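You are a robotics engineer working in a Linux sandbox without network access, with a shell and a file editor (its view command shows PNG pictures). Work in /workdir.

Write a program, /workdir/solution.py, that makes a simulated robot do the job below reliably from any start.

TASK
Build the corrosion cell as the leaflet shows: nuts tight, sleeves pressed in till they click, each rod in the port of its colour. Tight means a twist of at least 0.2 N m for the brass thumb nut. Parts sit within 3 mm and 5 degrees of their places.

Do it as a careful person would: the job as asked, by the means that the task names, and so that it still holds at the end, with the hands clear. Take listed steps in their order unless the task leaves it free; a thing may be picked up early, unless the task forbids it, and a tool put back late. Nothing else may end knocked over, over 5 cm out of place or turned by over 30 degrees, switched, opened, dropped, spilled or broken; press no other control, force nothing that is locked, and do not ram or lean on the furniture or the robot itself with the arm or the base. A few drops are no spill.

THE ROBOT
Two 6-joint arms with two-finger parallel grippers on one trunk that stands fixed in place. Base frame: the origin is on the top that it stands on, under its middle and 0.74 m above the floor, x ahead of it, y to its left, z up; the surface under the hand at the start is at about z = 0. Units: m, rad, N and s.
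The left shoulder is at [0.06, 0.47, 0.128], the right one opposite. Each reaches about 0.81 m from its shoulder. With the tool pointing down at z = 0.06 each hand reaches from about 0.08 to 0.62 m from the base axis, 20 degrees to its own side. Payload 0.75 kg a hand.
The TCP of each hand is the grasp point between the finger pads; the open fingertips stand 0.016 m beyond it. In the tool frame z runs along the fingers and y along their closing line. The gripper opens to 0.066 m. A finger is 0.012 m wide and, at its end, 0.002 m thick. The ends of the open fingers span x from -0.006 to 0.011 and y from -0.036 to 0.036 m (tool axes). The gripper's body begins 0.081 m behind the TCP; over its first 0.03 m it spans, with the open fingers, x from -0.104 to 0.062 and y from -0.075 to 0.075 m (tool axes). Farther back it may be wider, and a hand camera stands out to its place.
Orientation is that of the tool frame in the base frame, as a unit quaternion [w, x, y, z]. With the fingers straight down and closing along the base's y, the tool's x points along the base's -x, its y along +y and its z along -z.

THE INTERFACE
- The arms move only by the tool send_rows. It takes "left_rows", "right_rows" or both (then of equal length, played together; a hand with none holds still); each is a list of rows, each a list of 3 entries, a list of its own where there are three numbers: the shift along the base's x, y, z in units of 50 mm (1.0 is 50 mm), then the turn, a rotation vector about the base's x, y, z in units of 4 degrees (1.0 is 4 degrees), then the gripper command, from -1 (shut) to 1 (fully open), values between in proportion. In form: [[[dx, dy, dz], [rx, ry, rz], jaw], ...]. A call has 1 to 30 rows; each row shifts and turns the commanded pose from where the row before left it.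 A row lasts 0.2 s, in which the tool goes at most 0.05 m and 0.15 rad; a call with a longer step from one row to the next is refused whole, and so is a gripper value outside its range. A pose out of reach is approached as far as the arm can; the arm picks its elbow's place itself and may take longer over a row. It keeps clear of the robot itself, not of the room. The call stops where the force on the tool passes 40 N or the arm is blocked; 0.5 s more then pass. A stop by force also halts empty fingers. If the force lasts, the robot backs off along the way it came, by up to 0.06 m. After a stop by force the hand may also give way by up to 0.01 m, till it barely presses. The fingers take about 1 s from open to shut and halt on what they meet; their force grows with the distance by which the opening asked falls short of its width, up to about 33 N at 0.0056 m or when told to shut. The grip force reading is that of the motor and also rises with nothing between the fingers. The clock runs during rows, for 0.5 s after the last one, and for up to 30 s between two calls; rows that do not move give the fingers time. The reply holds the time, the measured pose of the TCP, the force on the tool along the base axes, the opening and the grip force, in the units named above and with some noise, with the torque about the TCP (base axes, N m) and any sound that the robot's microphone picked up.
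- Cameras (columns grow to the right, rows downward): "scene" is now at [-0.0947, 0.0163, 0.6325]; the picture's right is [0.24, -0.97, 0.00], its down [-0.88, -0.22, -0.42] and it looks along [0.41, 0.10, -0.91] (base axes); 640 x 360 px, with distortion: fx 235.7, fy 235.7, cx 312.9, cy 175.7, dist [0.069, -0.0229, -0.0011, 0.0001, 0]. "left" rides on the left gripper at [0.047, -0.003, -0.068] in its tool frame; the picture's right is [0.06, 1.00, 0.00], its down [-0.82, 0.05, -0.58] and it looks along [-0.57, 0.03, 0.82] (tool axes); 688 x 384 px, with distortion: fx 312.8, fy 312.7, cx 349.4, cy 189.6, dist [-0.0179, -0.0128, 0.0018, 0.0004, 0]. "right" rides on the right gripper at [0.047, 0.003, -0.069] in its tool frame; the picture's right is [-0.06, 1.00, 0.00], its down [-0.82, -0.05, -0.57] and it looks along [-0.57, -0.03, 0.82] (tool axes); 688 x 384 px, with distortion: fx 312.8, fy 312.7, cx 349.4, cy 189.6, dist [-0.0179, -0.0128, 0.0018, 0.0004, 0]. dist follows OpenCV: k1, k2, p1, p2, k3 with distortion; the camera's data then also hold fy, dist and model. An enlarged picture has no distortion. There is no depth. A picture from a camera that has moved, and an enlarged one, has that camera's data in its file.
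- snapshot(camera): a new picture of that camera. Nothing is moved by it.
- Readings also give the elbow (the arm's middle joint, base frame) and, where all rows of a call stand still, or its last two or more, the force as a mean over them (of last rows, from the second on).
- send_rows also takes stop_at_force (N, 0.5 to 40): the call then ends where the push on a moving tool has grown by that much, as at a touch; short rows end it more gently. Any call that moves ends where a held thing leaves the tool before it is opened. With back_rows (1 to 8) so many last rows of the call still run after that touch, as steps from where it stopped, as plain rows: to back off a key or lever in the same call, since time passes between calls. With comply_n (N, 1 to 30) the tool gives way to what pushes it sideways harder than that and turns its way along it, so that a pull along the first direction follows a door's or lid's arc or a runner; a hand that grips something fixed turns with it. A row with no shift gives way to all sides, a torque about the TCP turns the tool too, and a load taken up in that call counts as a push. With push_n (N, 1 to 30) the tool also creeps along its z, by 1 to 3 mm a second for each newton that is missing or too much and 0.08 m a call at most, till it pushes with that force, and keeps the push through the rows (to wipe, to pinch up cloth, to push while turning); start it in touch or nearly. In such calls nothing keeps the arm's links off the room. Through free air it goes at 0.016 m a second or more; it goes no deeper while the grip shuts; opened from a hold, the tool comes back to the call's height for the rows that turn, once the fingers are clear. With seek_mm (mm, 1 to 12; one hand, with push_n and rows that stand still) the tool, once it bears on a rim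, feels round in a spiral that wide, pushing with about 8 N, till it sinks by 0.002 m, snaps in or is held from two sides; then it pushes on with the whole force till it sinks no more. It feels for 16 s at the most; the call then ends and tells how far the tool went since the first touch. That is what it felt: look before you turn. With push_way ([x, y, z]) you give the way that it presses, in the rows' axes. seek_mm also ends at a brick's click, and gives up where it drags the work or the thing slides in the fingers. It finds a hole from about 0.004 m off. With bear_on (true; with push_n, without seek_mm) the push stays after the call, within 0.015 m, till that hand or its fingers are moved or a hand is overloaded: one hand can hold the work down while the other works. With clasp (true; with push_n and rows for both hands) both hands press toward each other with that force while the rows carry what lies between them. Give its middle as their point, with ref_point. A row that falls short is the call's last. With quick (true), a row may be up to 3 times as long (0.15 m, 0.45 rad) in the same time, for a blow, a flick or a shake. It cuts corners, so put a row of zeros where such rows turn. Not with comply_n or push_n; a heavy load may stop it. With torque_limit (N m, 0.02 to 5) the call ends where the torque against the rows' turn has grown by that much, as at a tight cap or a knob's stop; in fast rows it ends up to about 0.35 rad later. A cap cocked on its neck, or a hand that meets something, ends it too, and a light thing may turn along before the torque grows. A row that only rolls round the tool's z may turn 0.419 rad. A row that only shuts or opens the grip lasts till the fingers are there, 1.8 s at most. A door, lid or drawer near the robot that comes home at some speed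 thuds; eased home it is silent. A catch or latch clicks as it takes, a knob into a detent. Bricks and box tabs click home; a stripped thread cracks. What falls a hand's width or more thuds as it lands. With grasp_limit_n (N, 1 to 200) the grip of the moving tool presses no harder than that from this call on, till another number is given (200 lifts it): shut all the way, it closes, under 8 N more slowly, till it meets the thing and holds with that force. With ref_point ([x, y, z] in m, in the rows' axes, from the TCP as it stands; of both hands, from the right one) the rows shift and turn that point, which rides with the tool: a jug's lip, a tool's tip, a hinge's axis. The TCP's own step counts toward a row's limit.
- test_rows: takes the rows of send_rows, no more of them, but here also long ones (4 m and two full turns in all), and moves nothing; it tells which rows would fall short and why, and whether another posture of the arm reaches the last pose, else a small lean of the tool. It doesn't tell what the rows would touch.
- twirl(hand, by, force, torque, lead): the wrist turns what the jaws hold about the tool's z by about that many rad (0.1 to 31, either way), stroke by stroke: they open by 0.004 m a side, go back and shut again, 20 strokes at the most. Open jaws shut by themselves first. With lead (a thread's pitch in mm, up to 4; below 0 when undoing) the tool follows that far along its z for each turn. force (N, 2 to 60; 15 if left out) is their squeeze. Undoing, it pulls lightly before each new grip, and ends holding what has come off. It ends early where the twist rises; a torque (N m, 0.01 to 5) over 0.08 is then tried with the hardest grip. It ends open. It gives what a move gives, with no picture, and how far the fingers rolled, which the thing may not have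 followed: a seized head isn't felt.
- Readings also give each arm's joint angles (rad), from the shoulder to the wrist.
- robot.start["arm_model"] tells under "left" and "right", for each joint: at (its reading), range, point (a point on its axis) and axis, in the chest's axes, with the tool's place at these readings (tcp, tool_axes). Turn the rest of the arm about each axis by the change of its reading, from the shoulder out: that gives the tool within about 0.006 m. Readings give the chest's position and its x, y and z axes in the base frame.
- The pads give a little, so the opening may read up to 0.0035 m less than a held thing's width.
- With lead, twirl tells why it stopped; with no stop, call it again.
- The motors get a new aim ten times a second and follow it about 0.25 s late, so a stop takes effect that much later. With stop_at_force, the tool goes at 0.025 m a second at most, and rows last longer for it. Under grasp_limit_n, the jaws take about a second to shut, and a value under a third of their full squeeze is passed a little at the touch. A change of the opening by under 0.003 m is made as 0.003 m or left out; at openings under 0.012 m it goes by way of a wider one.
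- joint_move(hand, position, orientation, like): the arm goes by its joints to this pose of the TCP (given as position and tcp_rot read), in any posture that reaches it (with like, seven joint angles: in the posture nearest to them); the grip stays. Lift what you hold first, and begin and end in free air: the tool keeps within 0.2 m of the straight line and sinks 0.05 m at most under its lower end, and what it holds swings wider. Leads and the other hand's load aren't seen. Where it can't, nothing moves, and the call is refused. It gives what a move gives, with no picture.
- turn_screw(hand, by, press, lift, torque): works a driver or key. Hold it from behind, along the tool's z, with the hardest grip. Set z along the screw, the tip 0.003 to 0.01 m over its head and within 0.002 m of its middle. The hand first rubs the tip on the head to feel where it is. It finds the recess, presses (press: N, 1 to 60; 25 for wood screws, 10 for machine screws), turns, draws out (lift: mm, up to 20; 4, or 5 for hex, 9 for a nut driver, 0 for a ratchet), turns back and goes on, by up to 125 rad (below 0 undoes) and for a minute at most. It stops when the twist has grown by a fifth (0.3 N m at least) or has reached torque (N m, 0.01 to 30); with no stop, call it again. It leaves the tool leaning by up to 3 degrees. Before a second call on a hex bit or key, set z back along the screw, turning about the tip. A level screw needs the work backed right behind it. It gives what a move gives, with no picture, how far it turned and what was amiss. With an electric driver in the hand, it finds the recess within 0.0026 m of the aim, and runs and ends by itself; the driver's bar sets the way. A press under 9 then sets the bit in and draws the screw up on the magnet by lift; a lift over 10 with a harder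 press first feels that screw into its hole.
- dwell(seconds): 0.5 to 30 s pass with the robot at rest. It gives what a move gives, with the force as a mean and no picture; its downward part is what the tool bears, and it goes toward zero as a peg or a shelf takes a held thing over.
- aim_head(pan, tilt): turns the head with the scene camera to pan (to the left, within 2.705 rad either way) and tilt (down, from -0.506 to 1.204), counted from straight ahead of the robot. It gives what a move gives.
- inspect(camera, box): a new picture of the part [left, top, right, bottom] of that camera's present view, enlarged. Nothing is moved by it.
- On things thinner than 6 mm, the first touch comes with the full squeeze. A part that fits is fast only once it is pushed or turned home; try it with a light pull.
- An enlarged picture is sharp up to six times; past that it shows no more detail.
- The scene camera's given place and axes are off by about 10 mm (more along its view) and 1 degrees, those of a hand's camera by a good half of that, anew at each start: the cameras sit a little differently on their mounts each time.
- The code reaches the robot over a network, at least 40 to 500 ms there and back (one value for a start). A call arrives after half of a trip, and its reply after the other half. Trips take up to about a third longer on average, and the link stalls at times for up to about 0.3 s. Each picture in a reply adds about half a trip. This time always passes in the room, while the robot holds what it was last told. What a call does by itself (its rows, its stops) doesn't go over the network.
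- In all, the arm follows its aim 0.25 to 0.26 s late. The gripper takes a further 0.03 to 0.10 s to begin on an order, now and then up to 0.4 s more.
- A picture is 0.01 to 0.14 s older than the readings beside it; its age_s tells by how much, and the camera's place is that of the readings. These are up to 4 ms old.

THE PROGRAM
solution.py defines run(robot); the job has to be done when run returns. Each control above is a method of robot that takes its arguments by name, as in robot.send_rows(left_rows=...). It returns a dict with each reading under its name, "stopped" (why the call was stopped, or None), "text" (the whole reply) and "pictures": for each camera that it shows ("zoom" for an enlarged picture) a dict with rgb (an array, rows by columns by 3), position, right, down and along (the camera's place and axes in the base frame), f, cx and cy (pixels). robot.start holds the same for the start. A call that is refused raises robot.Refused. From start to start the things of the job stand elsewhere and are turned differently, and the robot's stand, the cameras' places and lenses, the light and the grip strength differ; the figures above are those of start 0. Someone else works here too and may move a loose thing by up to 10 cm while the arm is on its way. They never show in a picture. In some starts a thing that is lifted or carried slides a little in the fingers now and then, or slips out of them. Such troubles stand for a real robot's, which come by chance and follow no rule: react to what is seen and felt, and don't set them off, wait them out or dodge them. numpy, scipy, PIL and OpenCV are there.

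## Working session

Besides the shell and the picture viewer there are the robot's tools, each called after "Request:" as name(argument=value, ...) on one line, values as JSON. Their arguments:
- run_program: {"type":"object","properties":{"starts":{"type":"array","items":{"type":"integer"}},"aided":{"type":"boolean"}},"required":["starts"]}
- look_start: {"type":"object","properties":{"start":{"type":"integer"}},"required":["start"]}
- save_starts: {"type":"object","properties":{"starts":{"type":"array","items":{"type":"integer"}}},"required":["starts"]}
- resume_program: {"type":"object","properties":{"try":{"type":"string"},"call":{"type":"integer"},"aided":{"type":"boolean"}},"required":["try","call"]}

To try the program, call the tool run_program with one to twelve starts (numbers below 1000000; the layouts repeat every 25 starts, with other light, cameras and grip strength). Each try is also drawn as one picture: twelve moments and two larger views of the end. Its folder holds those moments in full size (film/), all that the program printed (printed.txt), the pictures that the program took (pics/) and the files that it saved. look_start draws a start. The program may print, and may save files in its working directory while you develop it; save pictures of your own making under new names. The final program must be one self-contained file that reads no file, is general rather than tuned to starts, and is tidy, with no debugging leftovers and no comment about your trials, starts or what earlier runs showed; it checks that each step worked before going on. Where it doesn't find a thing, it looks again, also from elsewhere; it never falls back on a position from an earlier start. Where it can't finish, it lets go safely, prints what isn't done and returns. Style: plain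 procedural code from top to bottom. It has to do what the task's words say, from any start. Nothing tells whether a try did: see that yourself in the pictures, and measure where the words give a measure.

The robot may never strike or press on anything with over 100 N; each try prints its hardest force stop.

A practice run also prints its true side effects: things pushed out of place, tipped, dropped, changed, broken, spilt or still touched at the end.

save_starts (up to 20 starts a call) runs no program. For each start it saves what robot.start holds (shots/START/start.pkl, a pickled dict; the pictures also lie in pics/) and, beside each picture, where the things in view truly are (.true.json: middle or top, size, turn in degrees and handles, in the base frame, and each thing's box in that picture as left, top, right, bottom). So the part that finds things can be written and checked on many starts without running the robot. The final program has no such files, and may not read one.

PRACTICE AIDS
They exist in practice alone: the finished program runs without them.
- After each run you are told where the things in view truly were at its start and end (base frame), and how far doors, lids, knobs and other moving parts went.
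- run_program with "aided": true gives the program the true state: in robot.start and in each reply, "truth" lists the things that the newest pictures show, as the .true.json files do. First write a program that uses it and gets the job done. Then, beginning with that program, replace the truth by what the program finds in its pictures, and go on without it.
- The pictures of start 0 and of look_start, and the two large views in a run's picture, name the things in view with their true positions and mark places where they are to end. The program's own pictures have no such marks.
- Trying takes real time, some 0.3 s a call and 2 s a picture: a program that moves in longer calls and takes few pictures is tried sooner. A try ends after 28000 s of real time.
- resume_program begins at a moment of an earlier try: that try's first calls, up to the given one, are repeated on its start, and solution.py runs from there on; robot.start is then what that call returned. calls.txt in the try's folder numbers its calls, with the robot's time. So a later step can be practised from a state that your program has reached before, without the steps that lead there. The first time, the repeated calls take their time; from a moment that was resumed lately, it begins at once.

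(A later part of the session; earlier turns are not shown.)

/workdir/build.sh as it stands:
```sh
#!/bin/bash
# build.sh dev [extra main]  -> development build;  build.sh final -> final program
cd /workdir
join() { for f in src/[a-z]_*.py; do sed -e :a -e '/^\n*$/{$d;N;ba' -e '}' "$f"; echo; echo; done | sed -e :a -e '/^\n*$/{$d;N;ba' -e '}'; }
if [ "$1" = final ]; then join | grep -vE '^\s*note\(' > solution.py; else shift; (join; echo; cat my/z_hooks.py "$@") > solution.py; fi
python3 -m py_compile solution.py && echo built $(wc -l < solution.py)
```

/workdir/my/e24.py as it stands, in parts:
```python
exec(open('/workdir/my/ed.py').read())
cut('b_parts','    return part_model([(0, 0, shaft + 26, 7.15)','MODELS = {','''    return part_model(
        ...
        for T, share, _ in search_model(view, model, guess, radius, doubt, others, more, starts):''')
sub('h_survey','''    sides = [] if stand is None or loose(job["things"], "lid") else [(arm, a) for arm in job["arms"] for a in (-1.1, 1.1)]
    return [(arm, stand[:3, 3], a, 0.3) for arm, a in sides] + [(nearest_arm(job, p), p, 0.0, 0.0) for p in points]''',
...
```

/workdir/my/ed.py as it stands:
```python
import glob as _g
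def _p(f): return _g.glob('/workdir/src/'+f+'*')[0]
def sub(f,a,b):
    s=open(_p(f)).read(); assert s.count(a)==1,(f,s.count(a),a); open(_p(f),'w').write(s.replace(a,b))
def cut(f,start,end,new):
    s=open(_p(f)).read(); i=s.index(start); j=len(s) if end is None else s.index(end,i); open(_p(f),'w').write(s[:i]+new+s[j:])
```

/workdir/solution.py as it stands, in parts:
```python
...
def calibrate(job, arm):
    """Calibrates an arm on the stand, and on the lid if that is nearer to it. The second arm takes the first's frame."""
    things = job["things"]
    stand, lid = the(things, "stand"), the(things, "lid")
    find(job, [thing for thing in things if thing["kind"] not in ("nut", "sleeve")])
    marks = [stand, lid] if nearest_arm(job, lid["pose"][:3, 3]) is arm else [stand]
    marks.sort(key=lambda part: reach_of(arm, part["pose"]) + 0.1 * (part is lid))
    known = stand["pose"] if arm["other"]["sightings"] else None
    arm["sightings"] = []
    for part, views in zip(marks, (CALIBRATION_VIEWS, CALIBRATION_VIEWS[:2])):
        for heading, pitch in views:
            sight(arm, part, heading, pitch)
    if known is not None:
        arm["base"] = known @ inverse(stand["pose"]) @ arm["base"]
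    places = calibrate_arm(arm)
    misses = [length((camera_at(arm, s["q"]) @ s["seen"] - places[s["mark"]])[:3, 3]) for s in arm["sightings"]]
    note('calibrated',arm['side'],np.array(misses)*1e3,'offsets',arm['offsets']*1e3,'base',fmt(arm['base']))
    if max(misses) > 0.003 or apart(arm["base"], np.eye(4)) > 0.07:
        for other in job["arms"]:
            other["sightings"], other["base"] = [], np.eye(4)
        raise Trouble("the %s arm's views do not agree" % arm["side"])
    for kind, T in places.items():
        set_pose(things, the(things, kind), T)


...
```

```bash
cd /workdir && cat src/i_steps.py src/z_main.py; cat my/z_hooks.py
```

```text
# ---------------------------------------------------------------- putting a part in its place

def look_at_cell(arm, heading=0.0):
    """Views the cell from above and measures where it stands."""
    mark = cell_mark(arm["things"])
    travel(arm, viewpoint(arm, apply(the(arm["things"], "stand")["pose"], (0, 0, 0.08)), 0.24, heading))
    locate(arm, mark, 0.012)


def check_seated(arm, part, seat):
    """Looks whether a part that was let go sits on its seat, and if so makes it part of the cell."""
    things, kind = arm["things"], part["kind"]
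    stand, pinch = the(things, "stand"), (0, 0, HANDLING[kind]["height"])
    for heading in (None, 0.0, 1.6)[1 if MODELS[kind]["radius"] > 0.02 else 0:]:
        part["pose"] = stand["pose"] @ seat
        if heading is not None:
            travel(arm, viewpoint(arm, apply(part["pose"], pinch), 0.2, heading))
        if kind != "lid":
            locate(arm, cell_mark(things), 0.008)
        part["pose"] = stand["pose"] @ seat
        T = measure(arm, part, 0.008)
        if T is not None:
            error = apply(T, pinch) - apply(part["pose"], pinch)
            note('seated',part['name'],error*1e3)
            if length(error[:2]) < 3 * MM and abs(error[2]) < 3 * MM:
                x, y, _ = apply(inverse(part["pose"]), T[:3, 3])
                part["seat"] = seat @ pose((x, y, 0)) if kind == "jar" else seat
                return
    part["pose"] = T
    raise Trouble("the %s does not sit in its place" % part["name"])


def install(arm, part, how, seat):
    """Takes a loose part and puts it on its seat, which is given in the stand's frame."""
    things, kind = arm["things"], part["kind"]
    stand, handling = the(things, "stand"), HANDLING[kind]
    if kind == "lid":
        look_at_cell(arm)
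    pick(arm, part, how, aslant=fallen(part["pose"]))
    seat = seat @ turned_to_suit(arm, stand["pose"] @ seat)
    travel(arm, raised(stand["pose"] @ seat, handling["rise"]) @ inverse(arm["grip"]))
    see_load(arm)
    if kind != "lid":
        locate(arm, cell_mark(things), 0.012)
    before = clicks(arm)
    lower(arm, stand["pose"] @ seat, handling["entry"], handling["rest"])
    if kind == "sleeve" and how[2] < 7 * DEG:
        press(arm, stand["pose"] @ seat @ inverse(arm["grip"]), before)
    let_go(arm)
    part["fast"] = clicks(arm) > before if kind == "sleeve" else kind != "nut"
    if clicks(arm) < before:
        in_port(things, "sleeve", seat)["fast"] = False
    check_seated(arm, part, raised(seat, 0.0 if part["fast"] else handling["rest"]))


def in_turn(job, parts, seats):
    """The parts, led by the one for the first seat, in such an order that one hand reaches each part and its seat."""
    cell = the(job["things"], "stand")["pose"]
    costs = [[min(max(0, reach_of(arm, part["pose"]) - 0.5) ** 2 + 3 * max(0, reach_of(arm, cell @ seat) - 0.5) ** 2
                  for arm in job["arms"]) for part in parts] for seat in seats]
    return [parts[i] for i in linear_sum_assignment(costs)[1]]


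def free_places(job, part, room):
    """Places on the bench, well apart, with this much room for a part; those that both hands reach come first."""
    points, places = lattice(0.12, 0.48, -0.36, 0.36, 0, 0, 0.03), []
    points = points[distances(points + 0.01 * UP, obstacles(job["things"], [part])) > room]
    for point in sorted(points, key=lambda p: max(reach_of(arm, pose(p)) for arm in job["arms"])):
        places += [point] if all(length(point - place) > 0.1 for place in places) else []
    return places


def bring_nearer(job, part, seat):
    """Moves a part to a free place on the bench from which it can be brought to its seat. Returns whether it could."""
    arms = job["arms"]
    for point in free_places(job, part, MODELS[part["kind"]]["radius"] + 0.025)[:6]:
        place = upright(*point, yaw_of(part["pose"]))
        cost, arm, how = plan_grasp(arms, part, place)
        if cost < math.inf and plan_grasp(arms, dict(part, pose=place, tried=[]), seat)[0] < math.inf:
            note('PLAN','NEARER',arm['side'],np.array(how[1:])/DEG,cost,fmt(place))
            pick(arm, part, how)
            set_down(arm, place @ turned_to_suit(arm, place))
            part["tried"] = []
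            return True
    return False


def handy_lies(job, part, places):
    """Poses in which a small part can be laid on one of these places such that a hand can stand it up from there."""
    kind, hold, around, lies = part["kind"], HANDLING[part["kind"]], obstacles(job["things"], [part]), []
    for place in places:
        costs = []
        for heading in HEADINGS[::2]:
            T = resting(kind, rot_z(heading) @ rot_y(math.pi / 2), place)
            if distances(load_points(kind, T)[:, :3], around).min() > 0.015:
                hands = [grasp_pose(T, hold, heading, -0.75), grasp_pose(T, hold, heading + math.pi, 0.75)]
                costs.append((min(aslant_cost(arm, hold, hand, around) for arm in job["arms"] for hand in hands), T))
        lies += [T for cost, T in costs if cost < min(cost for cost, _ in costs) + 1]
    return lies


def rescue(job, part):
    """Moves a small part that has fallen or is hard to get at to a free place. Returns whether it could.

    The part is stood up if the hand can turn that far, else laid down or left on its head. A rod is always laid down.
    """
    kind, places = part["kind"], (free_places(job, part, 0.07) + free_places(job, part, 0.04))[:5]
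    for tilt in (90,) if "rod" in kind else (0, 90, 180):
        targets = handy_lies(job, part, places) if tilt == 90 else [resting(kind, rot_y(tilt * DEG), p) for p in places]
        cost, arm, how, target = plan_righting(job["arms"], part, targets, usual_holds(kind) + other_holds(kind))
        note('PLAN','RESCUE',part['name'],fmt(part['pose']),cost,arm and (arm['side'],how[0]["height"],np.array(how[1:])/DEG,fmt(target)))
        if cost < math.inf:
            pick(arm, part, how, aslant=True)
            part["home"], part["tried"] = target @ turned_to_suit(arm, target), []
            set_down(arm, part["home"])
            return True
    return False


def plan_install(arms, part, seat):
    """The cost of bringing a part straight to its seat, the arm for it and its grip."""
    if not fallen(part["pose"]):
        return plan_grasp(arms, part, seat)
    return plan_righting(arms, part, [seat], usual_holds(part["kind"]) if "rod" in part["kind"] else [])[:3]


def make_handier(job, part, seat):
    """Moves a part that no hand can bring straight to its seat. Returns whether it could."""
    if fallen(part["pose"]):
        return rescue(job, part)
    return "rod" not in part["kind"] and (bring_nearer(job, part, seat) or part["kind"] in SMALL and rescue(job, part))


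def cut_margins(job, level):
    """Gives up some of the room that is kept round the leaflet and, at the second level, round the grippers."""
    the(job["things"], "leaflet")["doubt"] = -SPARE if level else 0.0
    for arm in job["arms"]:
        arm["slim"] = 0.7 * SPARE if level > 1 else 0.0


def install_next(job, name, seats):
    """Puts one of the loose parts of this name on the first of the seats that are left for them."""
    things = job["things"]
    find(job, things)
    parts = in_turn(job, [thing for thing in things if thing["name"] == name and thing["seat"] is None], seats)
    parts = [part for part in parts if lowest(part["kind"], part["pose"]) > 0.08] or parts
    seat = the(things, "stand")["pose"] @ seats[0]
    for level in range(3):
        cut_margins(job, level)
        for _ in range(3):
            for part in parts:
                cost, arm, how = plan_install(job["arms"], part, seat)
                note('PLAN',part['name'],arm and arm['side'],how and np.array(how[1:])/DEG,cost,level)
                if cost < math.inf:
                    return install(arm, part, how, seats[0])
            if not any(make_handier(job, part, seat) for part in parts):
                break
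    for part in parts:
        part["pose"] = None
    raise Trouble("no hand can bring the %s to its place" % name)


# ---------------------------------------------------------------- working on a part in the cell

def upright_hand(job, part, opening, pose_of, turns):
    """The arm, and heading and pitch, with which a hand works on a part of the cell as nearly upright as can be."""
    around, options = obstacles(job["things"], [part]), []
    for arm in job["arms"]:
        for pitch in np.arange(9) * 1.5 * DEG:
            for heading in bearing(arm["side"], part["pose"][:3, 3]) + np.array(turns):
                T = pose_of(part, heading, pitch)
                cost = pose_cost(arm, [T, backed_off(T, HOVER)], opening, around)
                options.append((cost + 12 * pitch, len(options), arm, heading, pitch))
    cost, _, arm, heading, pitch = min(options)
    note('UPRIGHT',part['name'],arm['side'],heading/DEG,pitch/DEG,cost)
    if cost == math.inf:
        raise Trouble("no hand reaches the %s in its place" % part["name"])
    return arm, heading, pitch


def hover_over(job, part, opening, pose_of, turns):
    """Brings a hand over a part of the cell, measures the cell, and returns the arm, its heading and its pitch."""
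    find(job, job["things"])
    arm, heading, pitch = upright_hand(job, part, opening, pose_of, turns)
    arm["opening"] = opening
    travel(arm, backed_off(pose_of(part, heading, pitch), HOVER))
    locate(arm, cell_mark(job["things"]), 0.012)
    return arm, heading, pitch


# ---------------------------------------------------------------- the sleeves

# The height, on each part, of the face that the fingertips press on, and their opening for it.
PRESSING = {"sleeve": (0.0225, 0.0125), "rod": (0.113, 0.008), "long rod": (0.131, 0.008)}


def in_port(things, kind, seat):
    """The sleeve or rod that sits on the axis of a seat, or None."""
    seated = [thing for thing in things if kind in thing["kind"] and thing["seat"] is not None]
    return next((thing for thing in seated if apart(thing["seat"], seat) < 0.01), None)


def press(arm, T, before):
    """Pushes straight down, ever harder, till one more click is heard or the hand sinks past T."""
    start = arm["q"].copy()
    for force in np.arange(9, 39, 3):
        if clicks(arm) > before or hand_at(arm)[2, 3] < T[2, 3] - 0.003 or length(arm["force"]) > 36:
            return
        if play(arm, [start - force * levers(arm, start)[:, 2] / STIFFNESS] * 2):
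            return
        note('press',force,(hand_at(arm)[:3,3]-T[:3,3])*1e3,arm['force'],arm['width'])


def fingertips_on(part, heading, pitch):
    R = tool_axes(heading, pitch)
    return pose(apply(part["pose"], (0, 0, PRESSING[part["kind"]][0])) - R @ TIP, R)


def press_home(job, sleeve):
    """Presses with the fingertips on a sleeve that stands in its port, or on the cap of the rod in it."""
    part = in_port(job["things"], "rod", sleeve["seat"]) or sleeve
    arm, heading, pitch = hover_over(job, part, PRESSING[part["kind"]][1], fingertips_on, HEADINGS)
    T, before = fingertips_on(part, heading, pitch), clicks(arm)
    close_in(arm, raised(T, 0.005 if part is sleeve else 0.013))
    dip(arm, hand_at(arm)[2, 3] - T[2, 3] + 0.002)
    press(arm, T, before)
    glide(arm, hand_at(arm))
    lift(arm, 0.05)
    if clicks(arm) > before:
        sleeve["fast"] = True


# ---------------------------------------------------------------- the nuts

LEAD = 1.25 * MM / (2 * math.pi)    # the thread's way for each rad
SNUG, TIGHT, FIRM = 0.1, 0.22, 0.3      # twists in N m; the task asks for 0.2
NUT_OPENING = 0.037


def on_nut(nut, heading, pitch):
    return grasp_pose(nut["pose"], HANDLING["nut"], heading, pitch) @ pose((PAD_MIDDLE, 0, 0))


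def nut_height(nut):
    return nut["seat"][2, 3] - NUT_SEAT * MM


def set_nut_height(things, nut, height):
    nut["seat"] = raised(nut["seat"], float(np.clip(height, 0, HANDLING["nut"]["rest"])) - nut_height(nut))
    nut["pose"] = the(things, "stand")["pose"] @ nut["seat"]


def surround_nut(job, nut):
    """Puts open fingers round a nut on its stud. Returns the arm and the angles between which its hand can roll."""
    arm, heading, pitch = hover_over(job, nut, NUT_OPENING + 0.003, on_nut, [0.0])
    arm["hold"] = HANDLING["nut"]
    close_in(arm, on_nut(nut, heading, pitch))
    around, body, span = obstacles(job["things"], [nut]), hand_points(arm, NUT_OPENING)[-len(BODY_POINTS):], []
    for sign in (-1, 1):
        postures = [np.r_[arm["aim"][:5], sign * a] for a in np.arange(0.5, 2.65, 0.15)]
        free = [clearance(arm["side"], q, hand_at(arm, q), body, around) > 0.012 for q in postures]
        span.append(postures[max(0, (free + [False]).index(False) - 1)][5])
    note('span',span)
    return arm, span


def regrip(arm, nut, angle, force):
    """Lets go of the nut, rolls back to an angle, follows the nut down and grips it again at the right height."""
    above = lambda: hand_at(arm)[2, 3] - on_nut(nut, 0.0, 0.0)[2, 3]
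    set_opening(arm, NUT_OPENING)
    if roll(arm, angle):
        raise Trouble("the fingers met something beside a nut")
    for _ in range(3):
        for attempt in range(4):
            if not -3 * MM < above() < (1.2 + 0.6 * attempt) * MM:
                note('   off by %.1f'%(above()*1e3),(arm['q']-arm['aim'])*1e3)
                learn_sag(arm, 1.0 if attempt else 0.0)
                dip(arm, above() - np.sign(above()) * 0.5 * MM)
        shut(arm, force)
        note('regrip',(hand_at(arm)[:3,3]-on_nut(nut,0,0)[:3,3])*1e3,arm['width'],arm['reply'][arm['side']+'_grip_force'])
        if grips(arm) and abs(above()) < 4 * MM:
            return
        set_opening(arm, NUT_OPENING)
    raise Trouble("the fingers lost a nut")


def turn_nut(arm, nut, angle, step, **limit):
    """Rolls the gripped nut on by an angle. Returns whether the twist reached the limit on the way."""
    start, height = arm["q"][5], nut_height(nut)
    set_nut_height(arm["things"], nut, height - angle * LEAD)
    stopped = roll(arm, arm["aim"][5] + angle, step, **limit)
    note('turned %.2f of %.2f'%(arm['q'][5]-start,angle),limit,'lag %.1f torque %.2f'%((arm['aim'][5]-arm['q'][5])*1e3,arm['reply'][arm['side']+'_ft_torque'][2]),arm['force'],(hand_at(arm)[:3,3]-on_nut(nut,0,0)[:3,3])*1e3)
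    set_nut_height(arm["things"], nut, height - (arm["q"][5] - start) * LEAD)
    if not grips(arm) or stopped and "torque" not in stopped:
        raise Trouble("the fingers lost a nut")
    return bool(stopped)


def leave_nut(arm):
    set_opening(arm, NUT_OPENING)
    lift(arm, 0.05)


def run_down(job, nut):
    """Spins a nut down, with a light grip, till it is a little above the lid, which one nut alone would tilt."""
    arm, (low, high) = surround_nut(job, nut)
    while nut_height(nut) > 1.4 * MM:
        angle = min(high - low, (nut_height(nut) - 1.2 * MM) / LEAD)
        regrip(arm, nut, max(low, min(-angle / 2, high - angle)), 14)
        turn_nut(arm, nut, angle, 0.4)
    leave_nut(arm)


def snug_down(job, nut):
    """Turns a nut till it bears on the lid."""
    arm, (low, high) = surround_nut(job, nut)
    for _ in range(math.ceil(30 / (high - low))):
        regrip(arm, nut, low, 200)
        if turn_nut(arm, nut, high - low, 0.3, torque_limit=SNUG):
            return leave_nut(arm)
    raise Trouble("a nut does not come down on the lid")


def tighten(job, nut):
    """Turns a nut in short strokes, since slipping fingers drag the cell, till it is tight, and then a little more."""
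    arm, _ = surround_nut(job, nut)
    for _ in range(12):
        regrip(arm, nut, -0.5, 200)
        if turn_nut(arm, nut, 0.8, 0.1, torque_limit=TIGHT):
            nut["fast"] = True
            turn_nut(arm, nut, 0.45, 0.08, torque_limit=FIRM)
            return leave_nut(arm)
    raise Trouble("a nut does not get tight")
# ---------------------------------------------------------------- the job

def persist(job, step, *arguments, tries=5):
    """Carries out a step; after trouble it frees the hands and begins the step again."""
    for attempt in range(tries):
        try:
            for arm in job["arms"] if attempt else ():
                back_off(arm)
            note('STEP',step.__name__,[a for a in arguments if isinstance(a,str)],checkpoint(job))
            return step(job, *arguments)
        except (Trouble, job["robot"].Refused) as trouble:
            note('TROUBLE',trouble,trouble_picture(job))
            print("Trouble:", trouble)
    raise Trouble("a step failed %d times" % tries)


def install_all(job, name, places):
    """Puts the parts of a name on their seats, given in mm in the stand's frame."""
    seats = [pose(np.array(place) * MM) for place in places]
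    for done in range(len(seats) - sum(t["name"] == name and t["seat"] is None for t in job["things"]), len(seats)):
        persist(job, install_next, name, seats[done:], tries=10)


def press_sleeves(job):
    """Presses on the sleeves, on those in doubt first, till there has been a click for every one."""
    sleeves, arm = [thing for thing in job["things"] if thing["kind"] == "sleeve"], job["arms"][0]
    for also_fast in (False, False, True):
        for sleeve in sleeves:
            if clicks(arm) < len(sleeves) and (also_fast or not sleeve["fast"]):
                persist(job, press_home, sleeve, tries=3)
    for sleeve in sleeves:
        sleeve["fast"] = sleeve["fast"] or clicks(arm) >= len(sleeves)


def build_cell(job):
    """The leaflet's steps, in their order."""
    things = job["things"]
    of_kind = lambda kind: [thing for thing in things if thing["kind"] == kind]
    install_all(job, "jar", [(0, 0, JAR_SEAT)])
    install_all(job, "gasket", [(*the(things, "jar")["seat"][:2, 3] / MM, GASKET_SEAT)])
    install_all(job, "lid", [(0, 0, LID_SEAT)])

    install_all(job, "nut", [(x, y, NUT_SEAT) for x, y in STUDS])
    if len(loose(things, "sleeve")) == len(PORTS):
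        for step in (run_down, snug_down, tighten):
            for nut in of_kind("nut"):
                persist(job, step, nut)

    install_all(job, "sleeve", [(x, y, LID_SEAT + z - SPIGOT) for _, (x, y, z) in PORTS[::-1]])
    press_sleeves(job)

    for colour in dict(PORTS):
        install_all(job, colour + " rod", [(x, y, ROD_SEAT) for c, (x, y, _) in PORTS if c == colour])
    press_sleeves(job)


def new_job(robot):
    things, sounds = new_things(), []
    right, left = (new_arm(robot, side, things, sounds) for side in ("right", "left"))
    right["other"], left["other"] = left, right
    return {"robot": robot, "things": things, "arms": [right, left], "eye": np.eye(4),
            "tint": tint_of(robot.start["pictures"]["scene"])}


def clear_the_view(job):
    """Lifts the hands well over the bench, of which nothing is known yet, and turns the head toward it."""
    for arm in job["arms"]:
        if hand_at(arm)[2, 3] < 0.3:
            play_freely(arm, [arm["aim"] - SHOULDER_JOINT * a for a in (0.1, 0.2, 0.3)])
        park(arm)
    job["robot"].aim_head(pan=0.0, tilt=1.0)


def clear_the_hands(job):
    """Puts back what a hand still holds, and lifts the hands away."""
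    for arm in job["arms"]:
        if arm["load"] is not None:
            back_off(arm)
        park(arm)


def free_the_hands(job):
    """The last resort for a hand that cannot put its load back."""
    for arm in job["arms"]:
        if arm["load"] is not None:
            set_down_here(arm)
        park(arm)


def run(robot):
    job = new_job(robot)
    try:
        persist(job, clear_the_view)
        persist(job, calibrate_all)
        build_cell(job)
    except Trouble as trouble:
        print("Stopped:", trouble)
    for step, tries in ((clear_the_hands, 3), (free_the_hands, 1)):
        try:
            persist(job, step, tries=tries)
            break
        except Trouble as trouble:
            print("Stopped:", trouble)
    else:
        print("The hands are not clear.")
    parts = [thing for thing in job["things"] if thing["kind"] in HANDLING]
    undone = [part["name"] + (" not in place" if part["seat"] is None else " not fast")
              for part in parts if part["seat"] is None or not part["fast"]]
    print("Not done: " + ", ".join(undone) if undone else "The cell is built.")
# ---- development hooks (not part of the final program)
import os as _os, pickle as _pk, time as _time, traceback as _tb
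np.set_printoptions(precision=2,suppress=True,linewidth=200)
_LOG=open('log.txt','w'); _os.makedirs('dbg',exist_ok=True); _os.makedirs('states',exist_ok=True)
_S={'calls':0,'clock':0,'n':0,'t0':_time.time(),'truth':None}
def note(*a): print('[%d|%.0f|%.0f]'%(_S['calls'],_S['clock'],_time.time()-_S['t0']),*a,file=_LOG,flush=True)
def fmt(T): return '(%.1f %.1f %.1f | tilt %.1f %.1f yaw %.1f)'%(*(T[:3,3]*1000),T[0,2]/DEG,T[1,2]/DEG,yaw_of(T)/DEG)
def tru(kind,T):
    w={'rod':'electrode','long rod':'electrode'}.get(kind,kind); c=[t for t in _S['truth'] or [] if t['name'].split()[-1] in (w,kind.split()[-1])]
    if not c: return ''
    t=min(c,key=lambda t:length(np.subtract(t['centre'][:2],T[:2,3])))
    return 'TRUE %.0f %.0f z %.0f..%.0f yaw %s'%(t['centre'][0]*1e3,t['centre'][1]*1e3,t['foot_top_z'][0]*1e3,t['foot_top_z'][1]*1e3,t.get('yaw')) if length(np.subtract(t['centre'][:2],T[:2,3]))<0.06 else ''
class Wrap:
    def __init__(s,rb): s.rb=rb; s.start=rb.start; s.Refused=rb.Refused
    def __getattr__(s,name):
        def call(**k):
            r=getattr(s.rb,name)(**k); _S['calls']+=1; _S['clock']=r.get('clock',_S['clock'])
            if r.get('truth'): _S['truth']=r['truth']
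            extra=[l for l in r['text'].split('\n') if not l.startswith(('clock','left_','right_','chest','head pan','left joints allow','right joints allow','taken')) and 'times; it has' not in l]
            if name not in('snapshot','inspect','joint_move') and (r['stopped'] or 'heard' in r['text'] or 'out of reach' in r['text'] or 'push_n' in k):
                h=k.get('hand') or ('left' if 'left_rows' in k else 'right')
                note('   >',name,'F',r.get(h+'_ft_force'),'w',r.get(h+'_gripper_width'),'|',' / '.join(extra)[:420])
            return r
        return call
def _draw(view,P):
    im=np.ascontiguousarray((255*(np.clip(view['rgb'][:,:,::-1],0,255)/255)**0.8).astype(np.uint8))
    for k,pts in enumerate(P):
        for u in project(view,pts):
            if abs(u).max()<3000: cv2.circle(im,tuple(int(v) for v in u*8),7,[(255,0,255),(0,255,255),(255,255,0)][k%3],-1,cv2.LINE_AA,3)
    return im
def dbg(view,name,*items,others=(),**extra):
    _S['n']+=1; f='dbg/%03d_%s'%(_S['n'],name.replace(' ','_'))
    cv2.imwrite(f+'.jpg',_draw(view,[apply(T,outline(MODELS[k],T,view,others,7)[0]) for k,T in items]))
    d={k:v for k,v in view.items() if k not in('rgb','raw','hidden','hsv')}; d['pic']={k:v for k,v in view['raw'].items() if k!='rgb'}
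    d['jpg']=cv2.imencode('.jpg',np.clip(view['raw']['rgb'],0,255).astype(np.uint8),[cv2.IMWRITE_JPEG_QUALITY,97])[1]; d['hidden']=None if view['hidden'] is None else cv2.imencode('.png',view['hidden'])[1]; d.update(extra,others=others)
    _pk.dump(d,open(f+'.pkl','wb'))
    return '#%d'%_S['n']
_make_view=make_view
def make_view(picture,camera,tint=None):
    v=_make_view(picture,camera,tint); v["raw"]=picture; v["tint"]=tint; return v
def checkpoint(job):
    rb=job['robot']
    for o in [job]+job['arms']: o['robot']=None
    _pk.dump(dict(job=job,calls=_S['calls'],pictures={k:dict(p,rgb=p['rgb'][:,:,:1]*0) for k,p in rb.start['pictures'].items()}),open('states/%d.pkl'%_S['calls'],'wb'))
    for o in [job]+job['arms']: o['robot']=rb
    return ''
def trouble_picture(job):
    return _tb.format_exc().strip().split('\n')[-3].strip()[-60:]
def load_state(path,robot):
    pass
    d=_pk.load(open(path,'rb')); _S['calls']=d['calls']; robot.start=dict(robot.start,pictures=d['pictures']); job=d['job']
    for o in [job]+job['arms']: o['robot']=robot
    for t in job['things']: t.setdefault('tried',[])
    for a in job['arms']: a.setdefault('slim',0.0); a.setdefault('tint',np.ones(3))
    job.setdefault('tint',np.ones(3))
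    return job
_run=run
def run(robot):
    try: _run(Wrap(robot))
    finally: note('END','rss %.0f MB cpu %.0f'%(_res.getrusage(0).ru_maxrss/1e3,_time.process_time())); print('calls',_S['calls'],'clock %.0f'%_S['clock'],'real %.0f'%(_time.time()-_S['t0']))
import resource as _res
_end=note
```

```bash
cd /workdir && python3 - <<'E'
exec(open('/workdir/my/ed.py').read())
sub('h_survey','''"""Calibrates an arm on the stand, and on the lid if that is nearer to it. The second arm takes the first's frame."""''','''"""Calibrates an arm on the stand, and on the lid if it is the nearer. The second arm takes the first's frame."""''')
E
./build.sh final && awk 'length>120{print FILENAME": "FNR": "length}' solution.py; ./build.sh dev; mkdir -p my/backup/src_049 && cp src/* my/backup/src_049/; head -20 my/t61.py
```

```text
built 2368
built 2469
exec(open('/workdir/my/dev.py').read())
import re,time
def note(*a): pass
dbg=lambda *a,**k:''
def pic(f):
    p=json.load(open(f[:-4]+'.json')); p['rgb']=cv2.imread(f)[:,:,::-1]; return p
for run in sys.argv[1:]:
    t0=time.time(); fs=sorted(glob.glob(run+'/pics/*.png')); i=next(k for k,f in enumerate(fs) if 'zoom' in f)
    s=int(run.split('start')[1]); truth=json.load(open('shots/%d/pics/000_scene.true.json'%(s%25))); truth=truth['things'] if isinstance(truth,dict) else truth
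    job={'things':new_things(),'tint':run_tint(run,'scene')}
    scene_view=lambda job: mosaic([pic(f) for f in fs[i:i+9]],given_pose(pic(fs[i-1])),job['tint'])
    range_scene_camera(job); out=[]
    for t in job['things']:
        if t['pose'] is None: out.append('NO '+t['name'])
        elif t['kind'] in MODELS:
            c=[x for x in truth if t['name'].split()[0] in x['name']]; d=min([length(np.subtract(x['centre'][:2],t['pose'][:2,3])) for x in c] or [0])
            if d>0.04: out.append('?%s %.0f,%.0f'%(t['name'],*t['pose'][:2,3]*1e3))
    print(run[5:],'%.0fs'%(time.time()-t0),'range %.0f'%(job['eye'][2,3]*1e3),*out,flush=True)
```

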